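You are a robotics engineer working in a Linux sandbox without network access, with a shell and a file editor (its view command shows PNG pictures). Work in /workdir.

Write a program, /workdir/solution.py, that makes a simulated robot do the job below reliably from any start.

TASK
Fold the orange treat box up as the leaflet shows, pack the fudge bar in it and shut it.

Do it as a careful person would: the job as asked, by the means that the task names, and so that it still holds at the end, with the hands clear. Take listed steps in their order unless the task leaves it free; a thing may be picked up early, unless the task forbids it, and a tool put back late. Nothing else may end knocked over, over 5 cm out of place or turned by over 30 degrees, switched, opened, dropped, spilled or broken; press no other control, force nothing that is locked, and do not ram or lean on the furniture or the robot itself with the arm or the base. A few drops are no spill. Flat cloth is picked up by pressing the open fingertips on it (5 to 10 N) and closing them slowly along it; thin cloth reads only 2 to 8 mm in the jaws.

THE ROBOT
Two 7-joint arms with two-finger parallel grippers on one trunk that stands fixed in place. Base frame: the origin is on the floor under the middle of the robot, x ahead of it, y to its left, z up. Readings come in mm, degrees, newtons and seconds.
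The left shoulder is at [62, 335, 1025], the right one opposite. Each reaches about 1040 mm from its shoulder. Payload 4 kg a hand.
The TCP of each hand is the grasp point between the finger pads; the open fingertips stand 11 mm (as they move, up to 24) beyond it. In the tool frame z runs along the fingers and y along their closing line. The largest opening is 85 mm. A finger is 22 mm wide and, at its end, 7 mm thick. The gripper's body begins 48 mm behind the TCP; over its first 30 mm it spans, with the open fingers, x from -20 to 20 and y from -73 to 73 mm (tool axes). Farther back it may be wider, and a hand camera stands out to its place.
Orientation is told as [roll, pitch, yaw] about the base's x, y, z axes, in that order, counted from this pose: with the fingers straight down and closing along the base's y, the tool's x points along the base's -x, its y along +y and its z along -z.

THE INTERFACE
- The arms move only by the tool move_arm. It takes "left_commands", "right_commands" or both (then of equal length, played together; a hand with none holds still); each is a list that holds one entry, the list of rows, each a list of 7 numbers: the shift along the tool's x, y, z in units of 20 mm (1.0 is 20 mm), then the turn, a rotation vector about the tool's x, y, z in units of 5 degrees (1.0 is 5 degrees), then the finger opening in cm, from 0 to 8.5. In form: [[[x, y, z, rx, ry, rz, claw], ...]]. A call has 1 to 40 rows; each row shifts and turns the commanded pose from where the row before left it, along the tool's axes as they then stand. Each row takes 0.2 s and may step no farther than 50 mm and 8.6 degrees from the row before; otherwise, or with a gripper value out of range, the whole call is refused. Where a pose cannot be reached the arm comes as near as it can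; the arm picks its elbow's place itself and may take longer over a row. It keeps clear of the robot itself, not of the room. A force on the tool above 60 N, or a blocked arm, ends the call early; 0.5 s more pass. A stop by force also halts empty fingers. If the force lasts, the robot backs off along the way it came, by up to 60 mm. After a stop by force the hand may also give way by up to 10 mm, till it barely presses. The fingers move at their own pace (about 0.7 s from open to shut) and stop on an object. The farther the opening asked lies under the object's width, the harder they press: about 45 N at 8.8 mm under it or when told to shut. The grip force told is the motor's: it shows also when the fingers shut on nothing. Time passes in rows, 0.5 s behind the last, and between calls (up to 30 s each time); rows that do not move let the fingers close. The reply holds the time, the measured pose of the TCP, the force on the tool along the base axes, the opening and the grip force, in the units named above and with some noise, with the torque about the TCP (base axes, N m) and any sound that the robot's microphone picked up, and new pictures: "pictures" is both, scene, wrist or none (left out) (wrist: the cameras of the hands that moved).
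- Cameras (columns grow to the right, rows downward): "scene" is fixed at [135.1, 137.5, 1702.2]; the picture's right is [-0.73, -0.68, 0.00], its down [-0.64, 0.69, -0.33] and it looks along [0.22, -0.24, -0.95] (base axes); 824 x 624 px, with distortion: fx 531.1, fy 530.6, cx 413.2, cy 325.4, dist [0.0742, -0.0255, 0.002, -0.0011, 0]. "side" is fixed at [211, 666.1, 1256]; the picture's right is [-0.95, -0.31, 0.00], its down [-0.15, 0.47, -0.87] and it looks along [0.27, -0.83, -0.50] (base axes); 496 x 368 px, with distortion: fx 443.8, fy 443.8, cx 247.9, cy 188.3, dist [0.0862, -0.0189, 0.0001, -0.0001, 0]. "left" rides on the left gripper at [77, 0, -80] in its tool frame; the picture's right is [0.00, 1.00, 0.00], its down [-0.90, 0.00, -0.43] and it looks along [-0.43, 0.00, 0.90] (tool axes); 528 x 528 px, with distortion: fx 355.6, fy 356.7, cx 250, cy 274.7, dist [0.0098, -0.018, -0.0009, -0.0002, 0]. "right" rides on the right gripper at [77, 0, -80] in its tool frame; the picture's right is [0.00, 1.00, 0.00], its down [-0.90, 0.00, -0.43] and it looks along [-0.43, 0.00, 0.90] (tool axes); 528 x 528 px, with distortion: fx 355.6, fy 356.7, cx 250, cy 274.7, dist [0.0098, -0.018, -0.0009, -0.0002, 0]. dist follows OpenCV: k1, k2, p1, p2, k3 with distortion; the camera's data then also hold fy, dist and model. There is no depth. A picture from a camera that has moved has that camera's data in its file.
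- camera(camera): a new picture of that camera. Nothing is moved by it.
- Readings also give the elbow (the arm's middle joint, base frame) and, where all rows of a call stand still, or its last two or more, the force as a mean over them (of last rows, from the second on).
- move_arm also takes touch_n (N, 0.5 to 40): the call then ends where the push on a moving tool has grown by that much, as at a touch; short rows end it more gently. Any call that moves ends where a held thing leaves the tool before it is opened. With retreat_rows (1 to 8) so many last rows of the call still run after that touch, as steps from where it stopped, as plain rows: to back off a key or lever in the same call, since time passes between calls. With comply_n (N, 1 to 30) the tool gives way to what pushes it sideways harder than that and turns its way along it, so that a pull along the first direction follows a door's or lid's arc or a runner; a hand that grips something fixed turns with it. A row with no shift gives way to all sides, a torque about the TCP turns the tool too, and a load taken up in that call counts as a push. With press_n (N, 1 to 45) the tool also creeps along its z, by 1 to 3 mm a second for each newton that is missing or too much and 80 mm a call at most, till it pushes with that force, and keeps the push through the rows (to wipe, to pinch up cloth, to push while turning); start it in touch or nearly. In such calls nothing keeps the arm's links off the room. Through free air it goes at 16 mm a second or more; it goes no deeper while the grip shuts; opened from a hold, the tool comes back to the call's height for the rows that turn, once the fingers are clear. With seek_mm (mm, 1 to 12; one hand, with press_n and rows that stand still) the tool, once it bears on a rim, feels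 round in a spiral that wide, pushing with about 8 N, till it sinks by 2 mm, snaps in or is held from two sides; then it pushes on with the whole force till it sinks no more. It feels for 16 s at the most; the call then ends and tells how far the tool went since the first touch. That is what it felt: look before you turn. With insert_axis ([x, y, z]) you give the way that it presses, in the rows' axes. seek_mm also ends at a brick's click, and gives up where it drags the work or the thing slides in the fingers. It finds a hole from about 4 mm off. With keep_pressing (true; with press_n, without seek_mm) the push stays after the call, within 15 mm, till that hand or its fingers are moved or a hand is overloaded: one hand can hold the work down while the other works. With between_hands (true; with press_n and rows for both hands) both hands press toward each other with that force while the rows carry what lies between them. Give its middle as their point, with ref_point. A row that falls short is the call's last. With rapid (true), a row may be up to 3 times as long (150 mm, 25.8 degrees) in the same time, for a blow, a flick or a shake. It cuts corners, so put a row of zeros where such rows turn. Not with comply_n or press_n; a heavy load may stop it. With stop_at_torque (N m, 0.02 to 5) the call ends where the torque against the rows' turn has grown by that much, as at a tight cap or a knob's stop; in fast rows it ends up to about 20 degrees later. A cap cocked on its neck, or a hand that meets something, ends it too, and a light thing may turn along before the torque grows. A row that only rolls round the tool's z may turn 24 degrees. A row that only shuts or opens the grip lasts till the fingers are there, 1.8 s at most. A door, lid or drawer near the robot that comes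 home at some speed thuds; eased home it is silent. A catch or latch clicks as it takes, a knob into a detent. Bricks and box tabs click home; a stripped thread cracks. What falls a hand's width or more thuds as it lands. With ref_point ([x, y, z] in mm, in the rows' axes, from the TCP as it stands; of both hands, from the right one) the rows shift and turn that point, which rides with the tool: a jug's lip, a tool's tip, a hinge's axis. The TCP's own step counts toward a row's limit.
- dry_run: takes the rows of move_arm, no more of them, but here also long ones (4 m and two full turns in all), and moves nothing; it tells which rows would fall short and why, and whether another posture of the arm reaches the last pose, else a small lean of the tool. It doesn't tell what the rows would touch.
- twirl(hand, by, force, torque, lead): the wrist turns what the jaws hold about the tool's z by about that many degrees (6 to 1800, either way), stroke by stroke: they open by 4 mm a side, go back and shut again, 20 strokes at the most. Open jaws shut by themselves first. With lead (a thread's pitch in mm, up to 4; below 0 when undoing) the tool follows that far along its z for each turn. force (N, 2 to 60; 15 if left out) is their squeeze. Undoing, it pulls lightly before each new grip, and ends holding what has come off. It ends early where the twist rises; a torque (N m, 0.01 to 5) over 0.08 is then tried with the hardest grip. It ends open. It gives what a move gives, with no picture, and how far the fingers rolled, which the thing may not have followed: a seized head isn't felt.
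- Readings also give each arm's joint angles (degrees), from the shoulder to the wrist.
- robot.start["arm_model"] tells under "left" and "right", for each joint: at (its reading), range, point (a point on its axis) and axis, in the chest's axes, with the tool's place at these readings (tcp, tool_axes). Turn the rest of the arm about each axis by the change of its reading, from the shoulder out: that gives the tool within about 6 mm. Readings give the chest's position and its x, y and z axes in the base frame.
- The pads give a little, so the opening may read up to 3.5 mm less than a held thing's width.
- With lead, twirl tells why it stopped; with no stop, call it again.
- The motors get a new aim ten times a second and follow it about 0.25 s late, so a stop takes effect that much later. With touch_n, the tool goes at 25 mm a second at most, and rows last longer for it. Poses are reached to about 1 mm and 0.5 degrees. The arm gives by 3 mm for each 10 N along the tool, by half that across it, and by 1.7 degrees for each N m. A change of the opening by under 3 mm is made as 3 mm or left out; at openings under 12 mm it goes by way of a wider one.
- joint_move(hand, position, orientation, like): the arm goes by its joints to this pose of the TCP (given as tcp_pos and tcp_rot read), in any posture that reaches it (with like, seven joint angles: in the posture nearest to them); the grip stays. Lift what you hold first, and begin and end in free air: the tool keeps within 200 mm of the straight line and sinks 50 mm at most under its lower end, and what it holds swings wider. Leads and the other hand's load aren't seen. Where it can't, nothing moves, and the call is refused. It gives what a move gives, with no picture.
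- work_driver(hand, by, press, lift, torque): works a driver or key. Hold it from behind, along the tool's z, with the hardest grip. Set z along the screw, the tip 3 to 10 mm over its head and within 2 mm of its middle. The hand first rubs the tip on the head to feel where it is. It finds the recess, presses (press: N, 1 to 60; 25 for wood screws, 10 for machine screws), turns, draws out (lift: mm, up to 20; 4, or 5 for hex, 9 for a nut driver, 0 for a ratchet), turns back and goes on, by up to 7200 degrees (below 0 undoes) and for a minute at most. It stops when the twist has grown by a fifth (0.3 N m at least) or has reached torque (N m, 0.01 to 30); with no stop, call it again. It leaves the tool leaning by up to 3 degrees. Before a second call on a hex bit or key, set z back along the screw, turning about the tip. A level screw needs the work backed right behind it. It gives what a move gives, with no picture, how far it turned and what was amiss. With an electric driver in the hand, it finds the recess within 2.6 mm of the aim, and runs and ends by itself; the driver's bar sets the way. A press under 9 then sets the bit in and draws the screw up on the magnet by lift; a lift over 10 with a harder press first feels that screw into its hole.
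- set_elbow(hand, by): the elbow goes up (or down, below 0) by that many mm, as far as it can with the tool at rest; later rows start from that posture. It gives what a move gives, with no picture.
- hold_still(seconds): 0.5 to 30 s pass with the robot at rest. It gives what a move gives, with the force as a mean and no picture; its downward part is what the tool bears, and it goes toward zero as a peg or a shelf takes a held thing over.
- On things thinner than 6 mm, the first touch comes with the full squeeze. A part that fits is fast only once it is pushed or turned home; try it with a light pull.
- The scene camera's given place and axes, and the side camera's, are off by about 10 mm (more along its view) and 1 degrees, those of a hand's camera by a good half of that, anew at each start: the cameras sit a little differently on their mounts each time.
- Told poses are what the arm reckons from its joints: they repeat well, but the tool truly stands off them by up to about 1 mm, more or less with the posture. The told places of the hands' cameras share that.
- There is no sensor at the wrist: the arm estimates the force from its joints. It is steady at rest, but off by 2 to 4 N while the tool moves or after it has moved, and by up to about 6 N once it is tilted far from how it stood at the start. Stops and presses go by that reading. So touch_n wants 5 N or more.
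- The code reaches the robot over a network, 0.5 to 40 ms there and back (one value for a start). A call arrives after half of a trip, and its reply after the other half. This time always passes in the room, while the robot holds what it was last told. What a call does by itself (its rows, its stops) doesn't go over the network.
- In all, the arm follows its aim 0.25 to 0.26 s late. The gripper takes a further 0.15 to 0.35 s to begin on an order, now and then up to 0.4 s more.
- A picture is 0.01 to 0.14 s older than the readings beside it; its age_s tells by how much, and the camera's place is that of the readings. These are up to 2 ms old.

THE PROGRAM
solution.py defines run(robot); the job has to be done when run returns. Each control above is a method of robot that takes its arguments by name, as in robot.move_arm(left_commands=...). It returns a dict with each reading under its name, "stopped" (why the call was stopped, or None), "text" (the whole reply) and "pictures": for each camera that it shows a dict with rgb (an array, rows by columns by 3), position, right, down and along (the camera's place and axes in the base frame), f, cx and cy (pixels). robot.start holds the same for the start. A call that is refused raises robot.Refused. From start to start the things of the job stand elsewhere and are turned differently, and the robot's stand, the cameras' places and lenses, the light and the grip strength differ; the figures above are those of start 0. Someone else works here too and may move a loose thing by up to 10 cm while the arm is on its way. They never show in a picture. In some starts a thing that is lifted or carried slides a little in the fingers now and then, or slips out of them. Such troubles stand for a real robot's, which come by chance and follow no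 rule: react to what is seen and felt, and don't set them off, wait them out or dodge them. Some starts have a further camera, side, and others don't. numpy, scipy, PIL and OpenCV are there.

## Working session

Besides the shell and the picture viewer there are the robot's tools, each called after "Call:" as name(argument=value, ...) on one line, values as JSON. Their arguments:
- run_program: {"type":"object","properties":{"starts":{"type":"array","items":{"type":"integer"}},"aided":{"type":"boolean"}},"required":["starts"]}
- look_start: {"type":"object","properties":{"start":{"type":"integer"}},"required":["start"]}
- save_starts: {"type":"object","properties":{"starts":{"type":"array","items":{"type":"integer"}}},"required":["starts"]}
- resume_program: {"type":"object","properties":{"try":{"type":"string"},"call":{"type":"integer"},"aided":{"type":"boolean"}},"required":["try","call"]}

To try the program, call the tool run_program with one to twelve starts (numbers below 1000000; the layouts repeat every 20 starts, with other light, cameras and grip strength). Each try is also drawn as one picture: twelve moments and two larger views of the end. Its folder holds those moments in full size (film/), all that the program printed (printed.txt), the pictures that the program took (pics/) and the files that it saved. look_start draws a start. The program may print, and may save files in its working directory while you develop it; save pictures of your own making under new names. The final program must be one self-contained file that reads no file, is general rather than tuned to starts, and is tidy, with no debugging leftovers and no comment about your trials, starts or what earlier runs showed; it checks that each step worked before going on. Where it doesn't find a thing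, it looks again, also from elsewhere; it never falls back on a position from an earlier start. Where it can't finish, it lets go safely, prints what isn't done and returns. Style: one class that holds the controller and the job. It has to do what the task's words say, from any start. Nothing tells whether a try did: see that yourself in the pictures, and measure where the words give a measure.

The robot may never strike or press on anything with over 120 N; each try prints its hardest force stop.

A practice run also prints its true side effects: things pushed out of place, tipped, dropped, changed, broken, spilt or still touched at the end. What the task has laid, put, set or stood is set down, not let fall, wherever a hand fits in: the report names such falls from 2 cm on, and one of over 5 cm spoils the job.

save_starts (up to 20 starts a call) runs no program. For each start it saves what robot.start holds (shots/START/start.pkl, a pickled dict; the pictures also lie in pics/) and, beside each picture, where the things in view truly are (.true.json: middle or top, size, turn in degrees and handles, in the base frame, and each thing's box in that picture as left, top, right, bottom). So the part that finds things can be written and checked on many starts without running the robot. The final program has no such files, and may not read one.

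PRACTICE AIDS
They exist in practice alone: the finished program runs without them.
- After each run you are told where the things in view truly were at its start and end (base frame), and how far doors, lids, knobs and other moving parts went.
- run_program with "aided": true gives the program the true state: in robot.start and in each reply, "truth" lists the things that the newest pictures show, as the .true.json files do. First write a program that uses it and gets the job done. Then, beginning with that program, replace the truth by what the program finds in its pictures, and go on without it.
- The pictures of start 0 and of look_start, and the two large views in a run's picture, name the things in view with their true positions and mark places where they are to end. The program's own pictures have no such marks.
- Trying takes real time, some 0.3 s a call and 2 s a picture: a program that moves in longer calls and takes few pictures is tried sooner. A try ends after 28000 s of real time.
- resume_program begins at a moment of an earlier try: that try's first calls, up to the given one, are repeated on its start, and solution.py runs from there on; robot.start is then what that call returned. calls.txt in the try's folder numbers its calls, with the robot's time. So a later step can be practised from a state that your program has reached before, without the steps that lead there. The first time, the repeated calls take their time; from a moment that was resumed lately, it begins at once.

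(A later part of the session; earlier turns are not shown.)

```bash
cd /workdir && cat src/a_geom.py src/b_vis.py
```

```text
"""Folds the flat treat box up, packs the fudge bar in it and shuts it.

Lengths are in mm, angles in degrees. The box frame lies on the table under the middle of the
box's floor: x runs to the right, y toward the lid. Side 1 is the right one, side -1 the left.

A hand pose is [x, y, z of the fingertips, lean toward x, lean toward y, yaw, opening].
A state is a dict of the box's place, its hinge angles and the hand cameras' mounting errors.
"""
import collections
import itertools
import re

import cv2
import numpy as np
from scipy.spatial.transform import Rotation

LEFT, RIGHT = 'left', 'right'
HAND = {-1: LEFT, 1: RIGHT}
SHOULDER = {LEFT: (62, 335), RIGHT: (62, -335)}
POSTURE = [0, 20, -25, 88, 10, 74]      # elbow up, wrist unbent; the last joint is added to it
WRIST_REACH = (290, 700)                # least and most, from the shoulder
FINGERS_DOWN = np.diag([-1.0, 1.0, -1.0])
MOUNT = {hand: [(hand, k) for k in range(6)] for hand in HAND.values()}
MOUNT_SPREAD = {key: spread for keys in MOUNT.values() for key, spread in zip(keys, (4, 4, 8, 0.4, 0.4, 0.4))}

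CARD = 2.8                              # thickness
FUDGE = (100, 48, 22)
PLACE = ('x', 'y', 'yaw')
SQUARE = -90                            # the box's yaw with its lid away from the robot
WORK_DEPTH = 400                        # of the strip along the table's edge that the work keeps to
RAISING_Y = -70                         # where the front and back walls are raised
FOLDING_PLACE = (487, 0)                # where both arms have room for the later folds
TRIES = 5                               # at each step
CELL = 4                                # of the table map
MAP_X, MAP_Y = np.arange(100, 900, CELL), np.arange(-560, 480, CELL)


def vec(*values):
    return np.array(values, float)


def sin(angle):
    return np.sin(np.radians(angle))


def cos(angle):
    return np.cos(np.radians(angle))


def bearing(x, y):
    return np.degrees(np.arctan2(y, x))


def wrap(angle, turn=360):
    return (angle + turn / 2) % turn - turn / 2


def arc(start, end, step):
    """Angles from just past start to end, at most step apart."""
    return np.linspace(start, end, int(np.ceil(abs(end - start) / step)) + 1)[1:]


def rotation(x, y, z):
    """The matrix of a rotation vector."""
    return cv2.Rodrigues(np.radians(vec(x, y, z)))[0]


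# ---------------------------------------------------------------------------------- the hands

def tip_length(opening):
    """How far the fingertips stand beyond the TCP."""
    return np.sqrt(57.5 ** 2 - (opening / 2 - 5.5) ** 2) - 33


def tool_axes(pose):
    return rotation(-pose[4], pose[3], 0) @ rotation(0, 0, pose[5]) @ FINGERS_DOWN


def tcp(pose):
    return pose[:3] - tool_axes(pose)[:, 2] * tip_length(pose[6])


def easy_yaw(hand, place):
    """The yaw at which the last joint is in the middle of its range."""
    return bearing(*(place[:2] - vec(*SHOULDER[hand]))) + (180 if hand == LEFT else -180)


def row(start, end):
    """The move_arm row that leads from one pose to the next."""
    axes = tool_axes(start).T
    turn = Rotation.from_matrix(axes @ tool_axes(end)).as_rotvec(degrees=True)
    return np.r_[axes @ (tcp(end) - tcp(start)) / 20, turn / 5, end[6] / 10].tolist()


# ------------------------------------------------------------------------------------ the box

def cut_panels():
    """The flat blank: each panel's parent, hinge point, outward direction and outline."""
    def mirrored(half):
        return half + [(-x, y) for x, y in reversed(half) if x]

    def upright(half):
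        return half + [(x, -y) for x, y in reversed(half)]

    panels = {
        'floor': (None, (0, 0), (0, 0), mirrored([(88.2, -52.5), (88.2, 52.5)])),
        'front': ('floor', (0, -52.5), (0, -1),
                  mirrored([(85, -52.5), (85, -101.5), (11, -101.5), (8, -94), (0, -90.5)])),
        'back': ('floor', (0, 52.5), (0, 1), mirrored([(85, 52.5), (85, 101.6)])),
        'lid': ('back', (0, 101.6), (0, 1), mirrored([(77, 101.6), (77, 203.2)])),
        'tuck': ('lid', (0, 203.2), (0, 1),
                 mirrored([(72.5, 203.2), (72.5, 226), (69.8, 236), (62.5, 243.3), (52.5, 246)])),
    }
    ear = [(85, 55.5), (130, 55.5), (133, 58.5), (133, 83.5), (109.5, 98.2), (85, 99.3)]
    for side, name in HAND.items():
        for part, parent, hinge, outline in (
                ('front ear', 'front', 85, [(x, -y) for x, y in ear]),
                ('back ear', 'back', 85, ear),
                ('outer', 'floor', 88.2, upright([(88.2, 54), (137.3, 54)])),
                ('top', name + ' outer', 137.3, upright([(137.3, 50.5), (144.2, 50)])),
                ('inner', name + ' top', 144.2, upright([
                    (144.2, 50), (191.6, 46.5), (191.6, 38), (194.3, 35.5), (194.3, 19.5), (191.6, 17)])),
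                ('wing', 'lid', 77, [
                    (77, 103), (88, 108), (99, 116.5), (110, 131.5), (116.6, 148), (116.6, 184), (77, 196.5)])):
            panels[f'{name} {part}'] = (
                parent, (side * hinge, 0), (side, 0), [(side * x, y) for x, y in outline])
    return {name: (parent, vec(*hinge, 0), vec(*outward, 0), np.array(outline, float))
            for name, (parent, hinge, outward, outline) in panels.items()}


def rim_samples(spacing=4):
    """Points along the panels' outlines: the panel's number, the place and the outward normal."""
    samples = []
    for number, (*_, outline) in enumerate(PANELS.values()):
        sense = np.sign(cv2.contourArea(outline.astype(np.float32), True))
        for start, end in zip(outline, np.roll(outline, -1, 0)):
            length = np.linalg.norm(end - start)
            along, count = (end - start) / length, int(length / spacing)
            samples += [(number, *(start + along * length * (k + 0.5) / count), 0,
                         sense * along[1], -sense * along[0], 0) for k in range(count)]
    samples = np.array(samples)
    return samples[:, 0].astype(int), samples[:, 1:4], samples[:, 4:]


PANELS = cut_panels()
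HINGES = list(PANELS)[1:]
SLABS = [np.array([(x, y, z) for x, y in outline for z in (-CARD / 2, CARD / 2)])
         for *_, outline in PANELS.values()]
RIM_PANEL, RIM_POINT, RIM_NORMAL = rim_samples()


def panel_frames(state):
    """The rotations and shifts that take each panel from the flat drawing to the base frame."""
    frames = {'floor': (rotation(0, 0, state['yaw']), vec(state['x'], state['y'], state['z'] + CARD / 2))}
    for name in HINGES:
        parent, hinge, outward, _ = PANELS[name]
        turn = rotation(outward[1] * state[name], -outward[0] * state[name], 0)
        axes, shift = frames[parent]
        frames[name] = axes @ turn, shift + axes @ (hinge - turn @ hinge)
    return [np.array(part) for part in zip(*frames.values())]


def box_solids(state):
    return [slab @ axes.T + shift for slab, axes, shift in zip(SLABS, *panel_frames(state))]


def fudge_solids(state):
    corners = np.array(list(itertools.product((-0.5, 0.5), (-0.5, 0.5), (0, 1)))) * FUDGE
    return [corners @ rotation(0, 0, state['yaw']).T + (state['x'], state['y'], state['z'])]


def filled(shape, outlines):
    """A mask with the convex hulls of these sets of (column, row) points filled in."""
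    mask = np.zeros(shape, np.uint8)
    for points in outlines:
        hull = cv2.convexHull(np.round(np.clip(points, -3000, 3000) * 16).astype(np.int32))
        cv2.fillConvexPoly(mask, hull, 1, shift=4)
    return mask


def footprint(solids):
    """The cells of the table map that lie under these solids."""
    return filled((len(MAP_Y), len(MAP_X)), [(s[:, :2] - (MAP_X[0], MAP_Y[0])) / CELL for s in solids])


# ------------------------------------------------------------------------------- the pictures

def table_colour(picture):
    """The colour of the table in a picture that shows much of it."""
    rgb = picture['rgb'][::4, ::4].astype(np.float32) + 4
    return np.median(rgb[rgb[..., 2] >= np.percentile(rgb[..., 2], 65)], axis=0)


def read_picture(hand, picture, white):
    """Adds to a hand camera's picture which of its pixels are card, fudge wrapper or bare table."""
    rgb = picture['rgb'].astype(np.float32) + 4
    r, g, b = np.log(cv2.GaussianBlur(rgb, (0, 0), 0.8) / white).transpose(2, 0, 1)
    card = (r - b > 0.75) & (r - g > 0.33) & (r > -2)
    fudge = (b - g > 0.16) & (b > -1.7)
    light = (b > -1.3) & (r - b < 0.4) & ~fudge
    view = dict(picture, hand=hand, blue=rgb[..., 2] / white[2].item(),
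                axes=np.array([picture[k] for k in ('right', 'down', 'along')], float))
    for name, mask in (('card', card), ('fudge', fudge), ('light', light)):
        view[name] = mask.astype(np.float32)
    return view


def project(view, state, points):
    """The pixels at which a view shows these points of the base frame."""
    mount = [state[key] for key in MOUNT[view['hand']]]
    local = ((points - view['position']) @ view['axes'].T - mount[:3]) @ rotation(*mount[3:])
    depth = np.maximum(local[..., 2], 1)
    x, y = local[..., 0] / depth, local[..., 1] / depth
    k1, k2, p1, p2, k3 = view['dist']
    r2 = np.minimum(x * x + y * y, 1.3)
    gain = 1 + r2 * (k1 + r2 * (k2 + r2 * k3)) + 2 * np.clip(p1 * y + p2 * x, -0.01, 0.01)
    return np.stack([view['f'] * (x * gain + p2 * r2) + view['cx'],
                     view['fy'] * (y * gain + p1 * r2) + view['cy']], -1)


def sample(image, pixels):
    pixels = np.clip(pixels, -1e4, 1e4).astype(np.float32)
    return cv2.remap(image, pixels[..., 0], pixels[..., 1], cv2.INTER_LINEAR)


def silhouette(view, state, solids, shrink=1):
    pixels = (project(view, state, np.vstack(solids)) + 0.5) / shrink - 0.5
    shape = [size // shrink for size in view['blue'].shape]
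    return filled(shape, np.split(pixels, np.cumsum([len(s) for s in solids[:-1]], dtype=int)))


def misfit(views, state):
    """The share of a band along the box's silhouette that shows table inside it or card outside."""
    wrong = seen = 0
    for view in views:
        mask = silhouette(view, state, box_solids(state))
        inside, outside = (abs(cv2.distanceTransform(part, cv2.DIST_L2, 3) - 12) < 6 for part in (mask, 1 - mask))
        wrong += view['light'][inside].sum() + view['card'][outside].sum()
        seen += (view['light'] + view['card'])[inside | outside].sum()
    return wrong / max(seen, 3000)


def map_table(views, state, height=0):
    """For each cell of a level plane, the share of views that show card, fudge and bare table, and
    its brightness in blue."""
    cells = np.stack([*np.meshgrid(MAP_X, MAP_Y), np.full((len(MAP_Y), len(MAP_X)), state['z'] + height)], -1)
    pixels = [project(view, state, cells) for view in views]
    votes = {name: sum(sample(view[name], at) for view, at in zip(views, pixels))
             for name in ('card', 'fudge', 'light')}
    shares = {name: count / np.maximum(sum(votes.values()), 1) for name, count in votes.items()}
    blue = np.array([sample(view['blue'], at) for view, at in zip(views, pixels)])
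    return dict(shares, blue=blue.sum(0) / np.maximum((blue > 0).sum(0), 1))


def match_outline(evidence, solids, state, yaws):
    """The place and yaw at which a shape fills most of what the map shows of it and is bare
    around; with a score from 0 to 1."""
    half, best = 70, dict(score=-np.inf)
    padded = cv2.copyMakeBorder(evidence, half, half, half, half, cv2.BORDER_CONSTANT)
    for yaw in yaws:
        parts = solids(dict(state, x=0, y=0, yaw=yaw))
        inside = filled((2 * half + 1,) * 2, [s[:, :2] / CELL + half for s in parts])
        ring = cv2.dilate(inside, np.ones((9, 9), np.uint8)) - inside
        scores = cv2.matchTemplate(padded, np.float32(inside / inside.sum() - ring / ring.sum()), cv2.TM_CCORR)
        _, score, _, (column, line) = cv2.minMaxLoc(scores)
        if score > best['score']:
            best = dict(score=score, x=float(MAP_X[column]), y=float(MAP_Y[line]), yaw=float(yaw))
    return best.pop('score'), best


def search(views, state, solids, colour, grids, shrink=2, inertia=1):
    """Tries each grid of values in turn and keeps those whose silhouette holds most of a colour.
    A change has to gain inertia pixels for each mm or degree."""
    evidence = [cv2.resize(2 * view[colour] - view['light'] - view['card'], None, fx=1 / shrink, fy=1 / shrink,
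                           interpolation=cv2.INTER_AREA) for view in views]
    expected = state

    def merit(trial, keys):
        parts = solids(trial)
        held = sum(np.vdot(silhouette(view, trial, parts, shrink), e) for view, e in zip(views, evidence))
        return held * shrink ** 2 - inertia * sum(abs(trial[key] - expected[key]) for key in keys)

    for grid in grids:
        trials = [state] + [{**state, **dict(zip(grid, values))} for values in itertools.product(*grid.values())]
        state = max(trials, key=lambda trial: merit(trial, grid))
    return state


def match_edges(view, state, reach):
    """Pairs the points on the box's silhouette with the card's edges up to reach pixels away.
    Gives the paired points' panels, places, normals in the picture and edge pixels, and the
    number of points that should have had an edge."""
    axes, shifts = panel_frames(state)
    axes = axes[RIM_PANEL]
    points = np.einsum('nij,nj->ni', axes, RIM_POINT) + shifts[RIM_PANEL]
    outward, face = np.einsum('nij,nj->ni', axes, RIM_NORMAL), axes[:, :, 2]
    pixels = project(view, state, points)
    along, out, up = (project(view, state, points + step) - pixels
                      for step in (np.cross(face, outward), outward, face))
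    normal = along[:, ::-1] * (1, -1) / np.maximum(np.linalg.norm(along, axis=1), 1e-6)[:, None]
    normal *= np.sign((normal * out).sum(1))[:, None]
    lift = np.sign((normal * up).sum(1))[:, None] * CARD / 2
    pixels += lift * up

    mask = silhouette(view, state, box_solids(state))
    free = ~sample(mask, pixels[:, None] + normal[:, None] * vec(2.5, 4, 7)[:, None]).any(1)
    offsets = np.arange(-reach - 5, reach + 5.1, 0.5)
    line = pixels[:, None] + normal[:, None] * offsets[:, None]
    blue, card, light = (sample(view[name], line) for name in ('blue', 'card', 'light'))
    middle = np.arange(10, len(offsets) - 10)
    slope = np.gradient(cv2.GaussianBlur(blue, (5, 1), 0), axis=1)
    is_edge = (np.maximum(card[:, middle - 5], card[:, middle - 10]) * light[:, middle + 6] > 0.4) & (
        slope[:, middle] >= np.maximum(slope[:, middle - 1], slope[:, middle + 1]))
    strength = slope[:, middle] * is_edge / (1 + (offsets[middle] / reach) ** 2)
    found = np.flatnonzero(free & (strength.max(1) > 0.015))
    peak = middle[strength[found].argmax(1)]
    before, at, after = (slope[found, peak + k] for k in (-1, 0, 1))
    offset = offsets[peak] + 0.25 * (after - before) / np.maximum(2 * at - before - after, 1e-6)
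    in_sight = free & ((card + light)[:, [0, -1]].min(1) > 0.5)
    return (RIM_PANEL[found], RIM_POINT[found] + lift[found] * (0, 0, 1), normal[found],
            pixels[found] + normal[found] * offset[:, None]), max(in_sight.sum(), len(found))


def fit(views, state, spread, reaches=(12, 8, 5, 3, 3)):
    """Adjusts the values named in spread, each by about that much at most, till the box's
    silhouette lies on the card's edges. Gives the state and the share of the outline that fits."""
    keys, expected = list(spread), state
    stiffness = 1 / vec(*spread.values()) ** 2
    for reach in reaches:
        matches, counts = zip(*(match_edges(view, state, reach) for view in views))

        def misses(trial):
            axes, shifts = panel_frames(trial)
            return np.concatenate([
                ((project(view, trial, np.einsum('nij,nj->ni', axes[panel], point) + shifts[panel]) - edge)
                 * normal).sum(1) for view, (panel, point, normal, edge) in zip(views, matches)])

        miss = misses(state)
        slopes = np.array([(misses({**state, key: state[key] + 0.1}) - miss) / 0.1 for key in keys])
        drift, step = vec(*(state[key] - expected[key] for key in keys)), np.zeros(len(keys))
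        for _ in range(4):
            weighted = slopes / (1 + ((miss + step @ slopes) * 3 / reach) ** 2)
            step = -np.linalg.solve(weighted @ slopes.T + np.diag(stiffness), weighted @ miss + stiffness * drift)
        state = {**state, **{key: state[key] + change for key, change in zip(keys, step)}}
    return state, (abs(misses(state)) < 1.5).sum() / max(sum(counts), 60)
```

```bash
cd /workdir && cat src/c_ctl.py
```

```text
class BoxFolder:
    """The controller and the job. A step that goes wrong raises RuntimeError."""

    def __init__(self, robot):
        self.robot, self.reply = robot, robot.start
        self.aim = {hand: vec(0, 0, 0, 0, 0, 0, 85) for hand in HAND.values()}
        self.state = dict.fromkeys([*HINGES, *MOUNT[LEFT], *MOUNT[RIGHT]], 0.0)
        self.state.update(x=400.0, y=0.0, z=740.0, yaw=SQUARE)      # first guesses, to be measured
        self.table = dict.fromkeys(HAND.values(), self.state['z'])  # its height as each arm reckons it
        self.edge = None            # x of the table's near edge
        self.bare = None            # map of the free table
        self.fudge = None           # its x, y, z and yaw
        self.hold = None            # the opening at which the fingers hold it gently
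        self.place = None           # where the box is to stand for the next steps
        self.white = {}             # the table's colour in each camera
        self.views = []
        self.doubted = vec(0, 0, 0)   # the box's place when a picture last seemed to belie it
        self.calibrated = False
        self.clicks = 0             # heard so far
        self.creased = set()        # the sides that are ready to be rolled over
        self.clicked = set()        # the sides whose tabs have clicked home
        self.loose = HINGES         # the hinges that no lock holds
        self.tries = collections.Counter()
        self.task = 'finding the box and the fudge bar'
        self.read_aims()

    # ------------------------------------------------------------------------------- moving

    def measured(self, hand):
        """The pose in which the hand stands, with the yaw and opening in keeping with its aim."""
        pose = self.aim[hand].copy()
        axes = Rotation.from_euler('xyz', self.reply[hand + '_tcp_rot'], degrees=True).as_matrix() @ FINGERS_DOWN
        sideways = max(np.hypot(*axes[:2, 2]), 1e-9)
        pose[3:5] = -axes[:2, 2] / sideways * bearing(-axes[2, 2], sideways)
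        upright = rotation(pose[4], -pose[3], 0) @ axes @ FINGERS_DOWN
        pose[5] += wrap(bearing(*upright[:2, 0]) - pose[5])
        pose[:3] = self.reply[hand + '_tcp_pos'] + axes[:, 2] * tip_length(pose[6])
        return pose

    def read_aims(self):
        self.aim = {hand: self.measured(hand) for hand in self.aim}

    def force(self, hand):
        return np.array(self.reply[hand + '_wrist_force'], float)

    def table_pose(self, hand, point, lean=(0, 0), yaw=0, opening=0):
        """A pose from a point of the base frame whose z counts from the table."""
        point = vec(point[0], point[1], point[2] + self.table[hand])
        easy = easy_yaw(hand, point)
        return vec(*point, *lean, easy + wrap(yaw - easy), opening)

    def pose(self, hand, point, lean=(0, 0), spin=0, opening=0, tool_point=(0, 0, 0), box=None):
        """The pose that has a point of the tool, counted from between the fingertips, at a point of
        the box frame. At spin 0 the camera is toward the box's front, at 90 toward its right."""
        box = box or self.state
        axes = rotation(0, 0, box['yaw'])
        pose = self.table_pose(hand, axes @ vec(*point) + (box['x'], box['y'], 0), axes[:2, :2] @ vec(*lean),
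                               spin + box['yaw'] - SQUARE, opening)
        pose[:3] -= tool_axes(pose) @ vec(*tool_point)
        return pose

    def move(self, left=(), right=(), step=35, turn=8, carrying=False, **options):
        """Leads the hands through lists of poses, in rows of at most step and turn. Card that slides
        from the fingers is no reason to stop. Tells whether a touch ended the move."""
        paths = {hand: list(path) for hand, path in ((LEFT, left), (RIGHT, right)) if len(path)}
        tracks = {hand: [self.aim[hand]] for hand in paths}
        for k in range(max(map(len, paths.values()))):
            legs = {hand: (tracks[hand][-1], path[min(k, len(path) - 1)]) for hand, path in paths.items()}
            count = max(max(1, np.linalg.norm(b[:3] - a[:3]) / step, np.linalg.norm(tcp(b) - tcp(a)) / 48,
                            (np.linalg.norm(b[3:5] - a[3:5]) + abs(b[5] - a[5])) / turn) for a, b in legs.values())
            for hand, (a, b) in legs.items():
                tracks[hand] += list(np.linspace(a, b, int(np.ceil(count)) + 1)[1:])
        total = len(next(iter(tracks.values()))) - 1
        for first in range(0, total, 40):
            last = min(first + 40, total)
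            rows = {hand + '_commands': [[row(*track[k:k + 2]) for k in range(first, last)]]
                    for hand, track in tracks.items()}
            self.reply = self.robot.move_arm(**rows, **options)
            self.clicks += self.reply['text'].count('click')
            stopped, short = self.reply['stopped'], 'out of reach' in self.reply['text']
            if not stopped and not short:
                self.aim.update({hand: track[last] for hand, track in tracks.items()})
                continue
            number = re.search(r'row (\d+)', self.reply['text'])
            reached = min(first + int(number.group(1)), last) if number else last
            rest = {hand: tracks[hand][reached:] if hand in tracks else [aim] for hand, aim in self.aim.items()}
            self.aim.update({hand: rest[hand][0] for hand in rest})
            self.aim.update({hand: self.measured(hand) for hand in (rest if stopped else tracks)})
            if stopped and 'held thing' in stopped and not carrying:
                return self.move(**rest, step=step, turn=turn, **options)
            if stopped and 'touch_n' in options:
                return True
            raise RuntimeError(stopped or 'a pose is out of reach')
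        return False

    def go(self, hand, *poses, **options):
        return self.move(**{hand: poses}, **options)

    def approach(self, **paths):
        """Turns the hands where they are and brings them over the box."""
        self.move(**{hand: [np.r_[self.aim[hand][:5], path[0][5:]]] for hand, path in paths.items()})
        self.move(**paths)
        self.check_box(list(paths))

    def take_posture(self, hand, pose):
        """Goes by the joints into the standard posture at a pose in free air."""
        last_joint = (easy_yaw(hand, pose) - pose[5]) * (1 if hand == LEFT else -1)
        orientation = Rotation.from_matrix(tool_axes(pose) @ FINGERS_DOWN).as_euler('xyz', degrees=True)
        self.reply = self.robot.joint_move(hand=hand, position=tcp(pose).tolist(), orientation=orientation.tolist(),
                                           like=POSTURE + [float(last_joint)])
        self.aim[hand] = pose
        if self.reply['stopped']:
            self.read_aims()
            raise RuntimeError(self.reply['stopped'])

    def lookouts(self, x, y, apart=130, height=270):
        """The poses from which the hands' cameras look at a spot from its left and right."""
        return {hand: self.table_pose(hand, (x, y - side * apart, height), (0, -side * 12), side * 90, 85)
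                for side, hand in HAND.items()}

    def withdraw(self, poses):
        """Lifts both hands and brings them to these poses."""
        paths = {}
        for hand, pose in poses.items():
            lifted = self.aim[hand].copy()
            lifted[2] = max(lifted[2], self.table[hand] + 150)
            paths[hand] = [lifted, np.r_[pose[:5], lifted[5], pose[6]]]
        try:
            self.move(**paths)
        except RuntimeError:
            if min(aim[2] for aim in self.aim.values()) < self.state['z'] + 140:
                raise
        for hand, pose in poses.items():
            self.take_posture(hand, pose)

    def let_go(self):
        """Opens the fingers a little and draws each hand back along them."""
        for hand in sorted(self.aim, key=lambda hand: -self.aim[hand][2]):
            pose = self.measured(hand)
            if pose[2] < self.table[hand] + 200:
                pose[2] += 3
                pose[6] = min(85, self.reply[hand + '_width'] + 16)
                away = np.r_[pose[:3] - tool_axes(pose)[:, 2] * 50 + (0, 0, 30), pose[3:]]
                try:
                    self.go(hand, *[pose] * 4, away, step=15)
                except (RuntimeError, self.robot.Refused):
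                    pass

    def feel_table(self, poses):
        """Lowers the shut fingertips at these poses on the table and notes its height."""
        def at(heights):
            return {hand: [np.r_[pose[:2], heights[hand], pose[3:]]] for hand, pose in poses.items()}

        self.move(**at({hand: self.table[hand] + 20 for hand in poses}))
        if not self.move(**at({hand: self.table[hand] - 25 for hand in poses}), step=3, touch_n=7):
            raise RuntimeError('the table is not where it was seen')
        self.move(**at({hand: self.aim[hand][2] - 4 for hand in poses}), step=2)
        for hand in poses:
            self.table[hand] = self.measured(hand)[2]
        self.state['z'] = np.mean(list(self.table.values()))
        self.move(**at({hand: self.table[hand] + 40 for hand in poses}))

    # ------------------------------------------------------------------------------ looking

    def photograph(self, hands=(LEFT, RIGHT)):
        pictures = {hand: self.robot.camera(camera=hand)['pictures'][hand] for hand in hands}
        return [read_picture(hand, picture, self.white.setdefault(hand, table_colour(picture)))
                for hand, picture in pictures.items()]

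    def box_has_moved(self, hands):
        return misfit(self.photograph(hands), self.state) > 0.11

    def check_box(self, hands):
        """Makes sure that the box is still where it was seen, unless a full look has just borne that out."""
        place = vec(self.state['x'], self.state['y'], self.state['yaw'])
        if np.linalg.norm(place - self.doubted) > 6 and self.box_has_moved(hands):
            self.doubted = place
            raise RuntimeError('the box is not where it was seen')
        self.doubted = vec(0, 0, 0)

    def survey(self):
        """Finds the blank, the fudge bar and the free table."""
        height = self.state['z'] + 340
        self.move(**{hand: [np.r_[aim[:2], max(aim[2], height), aim[3:]]] for hand, aim in self.aim.items()})
        poses = self.lookouts(400, 0, 320, 340)
        for hand in sorted(poses, key=lambda hand: np.linalg.norm(poses[hand][:2] - self.aim[hand][:2])):
            self.take_posture(hand, poses[hand])
        views = self.photograph()
        for x, y in ((330, -80), (540, -80), (400, 100), (400, -220)):
            self.withdraw(self.lookouts(x, y, 130, 320))
            views += self.photograph()
            if self.find_blank(views, z=10):
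                break
        else:
            raise RuntimeError('the flat box is nowhere to be seen')
        self.table = dict.fromkeys(self.table, self.state['z'])
        self.views = views
        seen = map_table(views, self.state)
        blank = footprint(box_solids(self.state))
        lines = abs(MAP_Y) < 300
        top = np.median(np.maximum(seen['blue'], 0.6 * blank)[lines], axis=0)
        self.edge = MAP_X[3 + np.convolve(np.minimum(top, 0.8), [1] * 4 + [-1] * 4, 'valid')[:80].argmax()] + CELL / 2
        self.find_fudge()
        movable = cv2.dilate(blank | footprint(fudge_solids(self.fudge)), np.ones((11, 11), np.uint8))
        self.bare = (((seen['blue'] > 0.5) & (seen['card'] < 0.2) | (movable > 0)) & (MAP_X > self.edge)
                     & (MAP_X < self.edge + WORK_DEPTH)).astype(np.uint8)
        room = cv2.distanceTransform(self.bare & (1 - movable), cv2.DIST_L2, 3) * CELL
        spots = {}
        for side, hand in HAND.items():
            lines, columns = np.nonzero((room > 25) & (side * (MAP_Y[:, None] + 70) < -100) & (MAP_X > 360))
            best = np.hypot(MAP_X[columns] - 420, MAP_Y[lines] + 70 + side * 120).argmin()
            spots[hand] = self.table_pose(hand, (MAP_X[columns[best]], MAP_Y[lines[best]], 150), yaw=side * 90)
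        self.move(**{hand: [pose] for hand, pose in spots.items()})
        self.feel_table(spots)
        self.look()

    def find_blank(self, views, **spread):
        """Looks for the flat blank all over the table, and roughly fits the cameras' mounts to it."""
        seen = map_table(views, self.state)
        score, place = match_outline(seen['card'] - seen['light'], box_solids, self.state, range(-180, 180, 5))
        state, share = fit(views, {**self.state, **place}, dict(MOUNT_SPREAD, x=20, y=20, yaw=8, **spread),
                           (14, 10, 6, 4, 3, 3))
        found = score > 1 and share > 0.6
        if found:
            self.state = state
        return found

    def calibrate(self):
        """Fits the cameras' mounts to pictures of the flat blank, taken with the hands turned
        every way."""
        views = list(self.views)
        x, y = np.clip(np.vstack(box_solids(self.state)).mean(0)[:2], (380, -140), (460, -30))
        for turn in (100, 200):
            self.move(**{hand: [self.table_pose(
                hand, (x - 60 * sin(turn), y - side * 135, 290),
                (-10 * sin(turn), -side * 5), side * (90 + turn), 85)] for side, hand in HAND.items()})
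            views += self.photograph()
        state, share = fit(views, self.state, dict(MOUNT_SPREAD, x=10, y=10, yaw=3), (16, 12, 9, 6, 4, 3, 2, 2))
        self.calibrated = share > 0.75
        if self.calibrated:
            self.state = state

    def look(self, expected=None):
        """Takes the hands out of the way and finds how the box stands. Expected holds the angles
        that the last step should have left."""
        for back, height in ((20, 270), (50, 330), (-10, 270)):
            self.withdraw(self.lookouts(min(self.state['x'] - back, 540), np.clip(self.state['y'], -170, 100),
                                        height=height))
            self.views = self.photograph()
            if not self.calibrated:
                self.find_blank(self.views)
                return
            state, share = self.estimate(expected or {})
            if share > 0.7:
                break
            self.state = {**self.state, **{key: state[key] for key in PLACE}}
        else:
            raise RuntimeError('the box cannot be made out; it may have tipped over')
        self.state = state
        if self.tuck_is_in():           # only from behind does a small gap under the lid show
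            self.go(LEFT, self.pose(LEFT, (-20, 95, 160), (0, 0), 180, 85))
            self.views += self.photograph([LEFT])
            self.state = search(self.views, {**self.state, 'lid': 91}, box_solids, 'card',
                                [{'lid': range(60, 91)}], inertia=100)

    def estimate(self, expected):
        """Fits the box's place and hinges to the last pictures, searching more widely if the outline
        does not fit. Gives the state and the share of the outline that fits."""
        def around(state, reach, count, *keys):
            return {key: state[key] + np.linspace(-reach, reach, count) for key in keys}

        def sweeps(hinges):
            pairs = [(PANELS[hinge][0], hinge) for hinge in hinges if PANELS[hinge][0] in hinges and 'ear' not in hinge]
            return [*(dict.fromkeys(pair, range(0, 110, 12)) for pair in pairs),
                    *({hinge: range(-20, 125, 5)} for hinge in hinges)]

        def settle(state, grids, inertia):
            state = search(self.views, state, box_solids, 'card', grids, 2, inertia)
            return fit(self.views, state, {'x': 5, 'y': 5, 'yaw': 2, **{
                hinge: 6 if hinge in bent or abs(state[hinge]) > 8 else 0.1 for hinge in self.loose}})

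        expected = {hinge: angle for hinge, angle in expected.items() if hinge in self.loose}
        guess = {**self.state, **expected}
        bent = [hinge for hinge in self.loose if hinge in expected or abs(guess[hinge]) > 8]
        state, _ = settle(guess, [*sweeps(expected), around(guess, 12, 7, 'x', 'y'), around(guess, 6, 7, 'yaw')], 8)
        state, share = settle(state, sweeps(bent), 2)
        if share < 0.8:
            for reach in (120, 40, 15):
                guess = search(self.views, guess, box_solids, 'card', [
                    around(guess, reach, 9, 'x', 'y'), around(guess, reach / 2.5, 11, 'yaw'), *sweeps(expected)], 4, 3)
            state, share = max((state, share), settle(state, sweeps(self.loose), 4), settle(guess, sweeps(bent), 4),
                               key=lambda result: result[1])
        return state, share

    def spot_fudge(self, views, level=None):
        """Where the pictures show the fudge bar, or None. One picture needs the level of its underside."""
        state = dict(self.state, z=level or self.state['z'])
        seen = map_table(views, state, FUDGE[2] - 4)
        score, place = match_outline(seen['fudge'], fudge_solids, state, range(-90, 90, 15))
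        if score < 0.2:
            return None
        state.update(place)
        levels = [] if level else [{'z': state['z'] + vec(0, 15, 25, 35, 45)}]
        for reach in (12, 6, 3, 2):
            grids = [{key: state[key] + np.linspace(-reach, reach, 7)} for key in PLACE]
            state = search(views, state, fudge_solids, 'fudge', grids, 1)
            state = search(views, dict(state, z=level or self.state['z']), fudge_solids, 'fudge', levels, 1, 25)
        return {key: state[key] for key in (*PLACE, 'z')}

    def find_fudge(self):
        """Finds the fudge bar in the last pictures, or else from other places."""
        views = self.views
        for x, y in ((400, 130), (560, 100), (330, 0), (520, -150), (None, None)):
            self.fudge = self.spot_fudge(views)
            if self.fudge:
                return
            if x is None:
                raise RuntimeError('the fudge bar is nowhere to be seen')
            self.withdraw(self.lookouts(x, y, 170, 330))
            views = self.photograph()
```

```bash
cd /workdir && sed -n 1,350p src/d_ops.py
```

```text
    # ------------------------------------------------------------------------ the fudge bar

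    def pick_fudge(self):
        """Takes the bar gently by its long sides with the left hand and lifts it off the table."""
        def grip(height, opening=68, near=None):
            near = self.aim[LEFT][5] if near is None else near
            return vec(self.fudge['x'], self.fudge['y'], self.fudge['z'] - self.state['z'] + self.table[LEFT] + height,
                       0, 0, near + wrap(self.fudge['yaw'] - near, 180), opening)

        self.find_fudge()
        self.withdraw(self.lookouts(420, 0, 250))
        place = vec(self.fudge['x'], self.fudge['y'])
        yaw, wing = easy_yaw(LEFT, place), self.pose(LEFT, (-116, 52, 0))[:2] - place
        if self.state['back'] > 35 and np.linalg.norm(wing) < 150:      # the camera has to pass the lid
            yaw += wrap(bearing(*wing) - yaw).clip(-125, 125)
        self.go(LEFT, grip(260, 85, yaw))
        for height, slack in ((130, 40), (70, 25), (35, 8)):
            self.go(LEFT, grip(height))
            self.follow_fudge(slack)
        if self.go(LEFT, grip(33), grip(9), step=4, touch_n=6):
            raise RuntimeError('a finger has met something')
        self.follow_fudge(8)
        self.go(LEFT, grip(9), grip(9, 56))
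        for self.hold in np.arange(46.4, 42, -0.2):     # the jaws make fine steps only by way of a wider opening
            self.go(LEFT, grip(9, self.hold + 4), *[grip(9, self.hold)] * 3)
            if self.reply['left_grasp_force'] > 2.8:
                break
        self.carry(grip(22, self.hold), step=7)

    def follow_fudge(self, slack):
        """Corrects the bar's place by a picture of the hand that is coming down on it."""
        seen = self.spot_fudge(self.photograph([LEFT]), self.fudge['z'])
        if not seen or np.hypot(*(seen[key] - self.fudge[key] for key in 'xy')) > slack:
            raise RuntimeError('the fudge bar is not where it was seen')
        self.fudge = seen

    def holds_fudge(self):
        return self.reply['left_grasp_force'] > 1

    def carry(self, *poses, step=20, **options):
        if self.go(LEFT, *poses, step=step, carrying=True, **options) or not self.holds_fudge():
            raise RuntimeError('the fudge bar has met something' if self.holds_fudge() else
                               'the fudge bar is not in the fingers')

    def set_fudge_down(self):
        spot = self.aim[LEFT]

        def at(height, opening):
            return np.r_[spot[:2], self.table[LEFT] + height, spot[3:6], opening]

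        self.go(LEFT, at(8.5, self.hold), step=4, touch_n=10)
        height = self.aim[LEFT][2] - self.table[LEFT]
        self.go(LEFT, *[at(height, 62)] * 5, at(height + 50, 62), step=15)

    def work_zone(self):
        """The cells of the table that the blank and the fingers are still going to pass over."""
        stations = [(self.state['x'], self.state['y'], self.state['yaw'])]
        if self.state['front'] < 35:
            stations = [*self.plan_shift()[0], (*self.place, SQUARE)]
        stations += [(FOLDING_PLACE[0], stations[-1][1], SQUARE), (*FOLDING_PLACE, SQUARE)]
        flat, solids = {**self.state, **dict.fromkeys(HINGES, 0)}, []
        for start, end in zip(stations, stations[1:]):
            end = vec(*end[:2], start[2] + wrap(end[2] - start[2]))
            for place in np.linspace(start, end, 2 + int(np.abs((end - start) * (1, 1, 4)).max() / 20)):
                solids += box_solids({**flat, **dict(zip(PLACE, place))})
        beyond = MAP_X - FOLDING_PLACE[0]
        hands = (beyond > -30) & (beyond < (200 if self.place == FOLDING_PLACE else 30))
        return footprint(solids) | hands & (abs(MAP_Y[:, None] - FOLDING_PLACE[1]) < 290)

    def fudge_is_clear(self):
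        self.fudge = self.spot_fudge(self.views, self.state['z']) or self.fudge
        room = cv2.distanceTransform(1 - self.work_zone(), cv2.DIST_L2, 5) * CELL
        return room[footprint(fudge_solids(self.fudge)) > 0].min() > 10

    def park_fudge(self):
        """Sets the bar aside, where the folding will not touch it."""
        room = cv2.distanceTransform(1 - self.work_zone(), cv2.DIST_L2, 5) * CELL
        room = np.minimum(room, cv2.distanceTransform(self.bare, cv2.DIST_L2, 5) * CELL + 10)
        x, y = np.meshgrid(MAP_X, MAP_Y)
        reach = np.hypot(x - SHOULDER[LEFT][0], y - SHOULDER[LEFT][1])
        way = np.hypot(x - self.fudge['x'], y - self.fudge['y']) + 500 * (x > FOLDING_PLACE[0])
        options = []
        for yaw, size in ((0, FUDGE[1::-1]), (90, FUDGE[:2])):
            gap = cv2.erode(room, np.ones([length // CELL + 1 for length in size], np.uint8))
            merit = np.where((reach > 300) & (reach < 640) & (y > 0), np.minimum(gap, 32) - way / 40, -np.inf)
            options.append((merit.max(), x.flat[merit.argmax()], y.flat[merit.argmax()], yaw))
        _, x, y, yaw = max(options)
        self.pick_fudge()
        easy = easy_yaw(LEFT, vec(x, y))
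        self.carry(self.table_pose(LEFT, (x, y, 22), yaw=easy + wrap(yaw - easy, 180), opening=self.hold))
        self.set_fudge_down()
        self.fudge.update(x=x, y=y, yaw=yaw)

    def pack_fudge(self):
        """Carries the bar low to the box's left, lifts it over the wall and lowers it as far as the
        hand fits in. If the way is not clear, the bar goes back on the table."""
        def over(height, opening=None, x=0, y=-8):
            return self.pose(LEFT, (x, y - (height - 22) * 0.12, height), (0, -7), 90, opening or self.hold)

        self.pick_fudge()
        start, beside = self.aim[LEFT], over(25, x=-175, y=-55)
        way = [start, np.r_[beside[:3], start[3:]], beside, over(76, x=-160, y=-35), over(76, y=-15), over(72)]
        if self.fudge_offset() < 90:        # it was leaning on the rim
            way = [start, np.r_[start[:2], self.table[LEFT] + 90, start[3:]], over(90), over(72)]
        try:
            self.carry(*way[1:], step=25)
            self.check_box([RIGHT])
            self.carry(over(22), step=5, touch_n=8)
        except RuntimeError:
            if self.holds_fudge():
                reached = np.argmin([np.linalg.norm((pose - self.aim[LEFT])[:6]) for pose in way])
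                self.carry(*way[reached::-1])
                self.set_fudge_down()
            raise
        self.go(LEFT, *[over(22, 53)] * 5)
        self.go(LEFT, over(100, 53), over(130, 53, -120, -35), step=15)

    def fudge_offset(self):
        return np.hypot(self.fudge['x'] - self.state['x'], self.fudge['y'] - self.state['y'])

    def is_packed(self):
        self.find_fudge()
        return self.fudge_offset() < 42 and self.fudge['z'] < self.state['z'] + 20

    # ------------------------------------------------------------------------ the flat blank

    def is_at(self, place, slack=15):
        return (np.hypot(self.state['x'] - place[0], self.state['y'] - place[1]) < slack
                and abs(wrap(self.state['yaw'] - SQUARE)) < slack / 3)

    def plan_shift(self):
        """The places through which two fingertips, set in opposite inner corners of the blank, take
        it toward its place; and the corner of the left one."""
        start, goal = vec(self.state['x'], self.state['y']), vec(*self.place)
        yaw = self.state['yaw']
        wanted, options = wrap(SQUARE - yaw), []
        rim = np.vstack([outline for *_, outline in PANELS.values()])
        for corner in itertools.product((139, -139), (64.5, -64.5)):
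            slant = wrap(yaw + bearing(*corner) - 90)       # of the line between the hands
            turn = np.clip(slant + wanted, -100, 100) - slant
            path = [(*start, yaw)]
            for share in np.linspace(0, 1, int(abs(turn) / 6) + 3):
                x, y = start + (goal - start) * share
                axes = rotation(0, 0, yaw + turn * share)[:2, :2]
                x = min(x, self.edge + WORK_DEPTH - (rim @ axes[0]).max())
                path.append((max(x, self.edge + 14 + abs(axes[0] @ corner)), y, yaw + turn * share))
            arms = [rotation(0, 0, place[2])[:2, :2] @ corner for place in path]
            reaches = vec(*(np.linalg.norm(place[:2] - side * arm - SHOULDER[hand])
                            for place, arm in zip(path, arms) for side, hand in HAND.items()))
            cost = (abs(wanted - turn) + 0.1 * max(abs(slant), abs(slant + turn)) + 1000 * (abs(slant) > 100)
                    + 2 * abs(reaches - reaches.clip(*WRIST_REACH)).max()
                    + 2 * max(0, self.edge + 10 + abs(arms[0][0]) - start[0]))
            options.append((cost, path, corner))
        return min(options)[1:]

    def shift_blank(self):
        path, corner = self.plan_shift()
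        middle = (path[0][2] + path[-1][2]) / 2

        def finger(side, place, height, clearance=0):
            point = -side * (vec(*corner) + np.sign(corner) * clearance)
            pose = self.pose(HAND[side], (*point, height), box=dict(zip(PLACE, place)))
            pose[2] += 2 * (pose[0] < self.edge + 8)        # so that it cannot catch on the table's edge
            easy = easy_yaw(HAND[side], vec(*path[len(path) // 2][:2]) + (0, -side * 130))
            pose[5] = easy + wrap(middle - SQUARE - easy, 180) + place[2] - middle
            return pose

        def both(*stations):
            return {hand: [finger(side, *station) for station in stations] for side, hand in HAND.items()}

        self.approach(**both((path[0], 110, 10)))
        self.move(**both((path[0], 12, 10)))
        self.move(**both((path[0], -1, 10), (path[0], -1, 10), (path[0], -1)), step=5)
        self.move(**both(*[(place, -1) for place in path[1:]]), step=20)
        self.move(**both((path[-1], 0, 5), (path[-1], 60, 5)))
        self.state.update(zip(PLACE, path[-1]))

    # ------------------------------------------------------------- the front and back walls

    def front_holder(self, y, height):
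        return self.pose(RIGHT, (0, y, height), (17, 36), -115)

    def front_lifter(self, y, height):
        """Open fingertips whose inner edges bear on the front wall's cut edge."""
        return self.pose(LEFT, (0, y, height), opening=50, tool_point=(-11, 0, 0))

    def break_back_crease(self):
        """Holds the back wall down and levers the floor up by the front edge, so that this crease
        gives before the lid's does when the back is raised."""
        def lever(radius, angle, lift=0):
            return self.front_lifter(52.5 - radius * cos(angle), radius * sin(angle) + lift)

        self.approach(left=[lever(185, 0, 120)], right=[self.front_holder(76, 120)])
        self.move([lever(165, 0, 15)], [self.front_holder(76, 20)])
        self.move([lever(159, 0, -1.5)], [self.front_holder(76, -8)], step=4)
        self.go(LEFT, lever(148, 0, -1.5), step=5)
        self.go(LEFT, *[lever(148, a) for a in arc(0, 50, 4)], step=20)
        self.go(LEFT, *[lever(148, a) for a in arc(50, 22, 6)], lever(172, 22), lever(185, 0, 60), step=20)
        self.go(RIGHT, self.front_holder(76, 20), self.front_holder(76, 80), step=15)

    def break_front_crease(self):
        """Presses on the front wall's cut edge and lifts it by friction."""
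        def edge(angle):
            return self.front_lifter(-52.5 - 35 * cos(angle), 42 * sin(angle))

        self.approach(left=[self.front_lifter(-132, 120)], right=[self.front_holder(24, 120)])
        self.move([self.front_lifter(-112.5, 15)], [self.front_holder(24, 20)])
        self.move([self.front_lifter(-106.5, -1.5)], [self.front_holder(24, -17)], step=4)
        self.move([self.front_lifter(-87.5, -1.5)], [self.front_holder(15, -17)], step=5)
        self.go(LEFT, *map(edge, arc(0, 42, 6)), step=8)
        self.move([self.front_lifter(-97.5, 42), self.front_lifter(-115, 70)],
                  [self.front_holder(24, -10), self.front_holder(24, 30)], step=15)

    def raise_front(self):
        """Pushes the front wall up and well over, as it springs back by half."""
        def finger(out, height, lean=0):
            return self.pose(LEFT, (-24, -52.5 - out, height), (0, -lean), tool_point=(-11, 0, 0))

        def face(angle):
            return finger(36 * cos(angle) + 1.5 * sin(angle), 1.4 + 36 * sin(angle) - 1.5 * cos(angle),
                          np.clip((angle - 90) * 0.6, 0, 22))

        start = self.state['front']
        out, height = 49 * cos(start) + 1.4 * sin(start), max(49 * sin(start) - 14, -0.5)
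        under = 49 * sin(start) - height
        self.approach(left=[finger(75, 120)], right=[self.front_holder(24, 120)])
        self.move([finger(out + 8, height + 12)], [self.front_holder(24, 20)])
        self.move([finger(out + 4, height)], [self.front_holder(24, -10)], step=5)
        self.go(LEFT, finger(out - 5, height),
                *[finger(49 * cos(a) + 1.4 * sin(a) - 5 * (90 - a) / (90 - start), 49 * sin(a) - under)
                  for a in arc(start, 90, 10)], *map(face, arc(90, 146, 10)), step=10)
        self.go(LEFT, *map(face, arc(146, 60, 15)), finger(60, 60), finger(80, 150), step=25)
        self.go(RIGHT, self.front_holder(24, 20), self.front_holder(24, 100))

    def side_holder(self, side, height, y=0, lean=35):
        """A fingertip on the flat side wall."""
        return self.pose(HAND[side], (side * 122, y, height), (side * lean, 0), -side * 90)

    def raise_back(self):
        """Swings the back wall up and well over by the far end of the lid."""
        def finger(out, height):
            return self.pose(RIGHT, (-35, 52.5 + out, height), tool_point=(11, 0, 0))

        start, length = self.state['back'], 193.5
        out, height = length * cos(start), length * sin(start)
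        under = min(20, height)

        def face(angle):
            radius = length - under
            return finger(radius * cos(angle) + 1.5 * sin(angle), 1.4 + radius * sin(angle) - 1.5 * cos(angle))

        self.approach(left=[self.side_holder(-1, 120, -18, 45)], right=[finger(120, height + 130)])
        self.move([self.side_holder(-1, 15, -18, 45)], [finger(out + 16, height + 45)])
        self.go(LEFT, self.side_holder(-1, 0, -18, 45), step=4)
        self.go(RIGHT, finger(out + 12, height + 3), finger(out + 5, height - under), step=15)
        self.go(RIGHT, finger(out - 3, height - under),
                *[finger(length * cos(a) - 3, length * sin(a) - under) for a in arc(start, 90, 8)],
                *map(face, arc(90, 144, 8)), step=25)
        self.go(RIGHT, *map(face, arc(144, 55, 8)), finger(130, 230))
        self.move([self.side_holder(-1, 20, -18, 45), self.side_holder(-1, 120, -18, 45)], [finger(100, 260)])

    def drag_tray(self):
        """Pinches the front wall and slides the box to the folding place."""
        angle = self.state['front']
        height = 32 if self.clicked else 25         # above a packed bar
        point, lean = vec(-45, -52.5 - height / np.tan(np.radians(angle)) * 0.4, height), (angle - 90) * 0.4

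        def pinch(rise, opening, box=None):
            return self.pose(LEFT, point + (0, 0, rise), (0, lean), 90, opening, box=box)

        goal = dict(x=self.place[0], y=self.place[1], yaw=self.state['yaw'] + wrap(SQUARE - self.state['yaw']))
        self.approach(left=[pinch(90, 50)])
        self.go(LEFT, pinch(0, 50), *[pinch(0, 0)] * 5)
        self.go(LEFT, pinch(0, 0, dict(goal, y=self.state['y'])), pinch(0, 0, goal), step=20)
        self.state.update(goal)
        self.go(LEFT, *[pinch(0, 40)] * 4, pinch(80, 40))

    # ------------------------------------------------------------ the ears and the side walls

    def fold_ears(self, side):
        """Sweeps the ears of one side in till they lie on their wall; they spring back to square."""
        hand, other = HAND[side], HAND[-side]
        ends = [end for end, name in ((1, 'back'), (-1, 'front')) if self.state[f'{hand} {name} ear'] < 65]

        def finger(end, out, inward, height, lean_out, lean_in):
            return self.pose(hand, (side * (85 + out), end * (52.5 - inward), height),
                             (side * lean_out, -lean_in * (end > 0)), side * 90)

        self.approach(**{other: [self.side_holder(-side, 120)], hand: [finger(1, 100, 52, 130, 30, 0)]})
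        self.go(other, self.side_holder(-side, 15))
        self.go(other, self.side_holder(-side, -1), step=4)
        for end in ends:
            for step, path in (
                    (35, [(100, -50, 90, 35, 0), (34, -50, 12, 35, 0), (34, -20, 12, 35, 0)]),
                    (10, [(38, 0, 12, 35, 0), (34, 18, 12, 30, 5), (20, 30, 12, 20, 12), (0, 32, 12, 12, 18),
                          (-20, 28, 12, 5, 20), (-32, 17, 12, 0, 20), (-34, 8, 12, 0, 20)]),
                    (25, [(-34, 25, 20, 0, 20), (-30, 45, 75, 0, 20), (-10, 55, 110, 10, 20),
                          (90, 55, 120, 30, 5)])):
                self.go(hand, *[finger(end, *station) for station in path], step=step)
        self.go(other, self.side_holder(-side, 20))

    def floor_holder(self, side, height):
        """Fingertips on the floor; steeper where the camera has to pass over a raised wall."""
        x, lean = (50, 19) if self.state[HAND[side] + ' outer'] > 15 else (25, 25)
        return self.pose(HAND[side], (side * x, -8, height), (side * lean, -5), side * 90)

    def inner_finger(self, side, x, height, opening, lean, y=0, lean_y=0):
        """Open fingers across a side wall, with the outer one's tip at the given place."""
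        return self.pose(HAND[side], (side * x, y, height), (side * lean, lean_y), 0, opening,
                         (0, -side * opening / 2, 0))

    def side_edge(self, side):
        """How far out and how high the free edge of a side wall is."""
        angles = np.cumsum([self.state[f'{HAND[side]} {part}'] for part in ('outer', 'top', 'inner')])
        return 88.2 + cos(angles) @ (49.1, 6.9, 48.3), sin(angles) @ (49.1, 6.9, 48.3)

    def curl_side(self, side):
        """Presses on the inner wall's cut edge and curls it up by friction."""
        hand, other = HAND[side], HAND[-side]

        def finger(x, height, opening=36, lean=12):
            return self.inner_finger(side, x, height, opening, lean)

        def edge(angle, press=1):
            bearing_on, bend = max(0, angle - 12), min(angle / 2, 13)
            return finger(
                137.3 + 6.9 * cos(bend) + 48.3 * cos(angle) - press * np.interp(angle, (30, 70), (11, 7)) * cos(bearing_on),
                6.9 * sin(bend) + 48.3 * sin(angle) - press * 3.5 * sin(bearing_on) + min(angle / 10, 1))

        self.approach(**{other: [self.floor_holder(-side, 130)], hand: [finger(205, 130)]})
        self.move(**{other: [self.floor_holder(-side, 15)], hand: [finger(203, 15)]})
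        self.move(**{other: [self.floor_holder(-side, -9)], hand: [finger(198, 0)]}, step=5)
        self.go(hand, finger(181.5, 0), step=4)
        self.go(hand, *map(edge, arc(0, 108, 7)), step=7)
        self.go(hand, edge(105, -3), finger(165, 75), finger(200, 70))
        self.go(other, self.floor_holder(-side, 15), self.floor_holder(-side, 110))

    def crease_side(self, side):
        """Pinches the inner wall, pulls the outer wall upright by it, then takes it lower down and
        bends the crease at the outer wall's top."""
        hand, other = HAND[side], HAND[-side]
        x, height = self.side_edge(side)

        def finger(x, height, opening=70, lean=20):
            return self.inner_finger(side, x, height, opening, lean)

        def pull(angle, opening=0, rise=5):
            return self.pose(hand, (side * (88.2 + 56 * cos(angle)), 0, 1.4 + 56 * sin(angle) + rise), opening=opening)

        def bend(angle, lean, opening=0, back=2):
```

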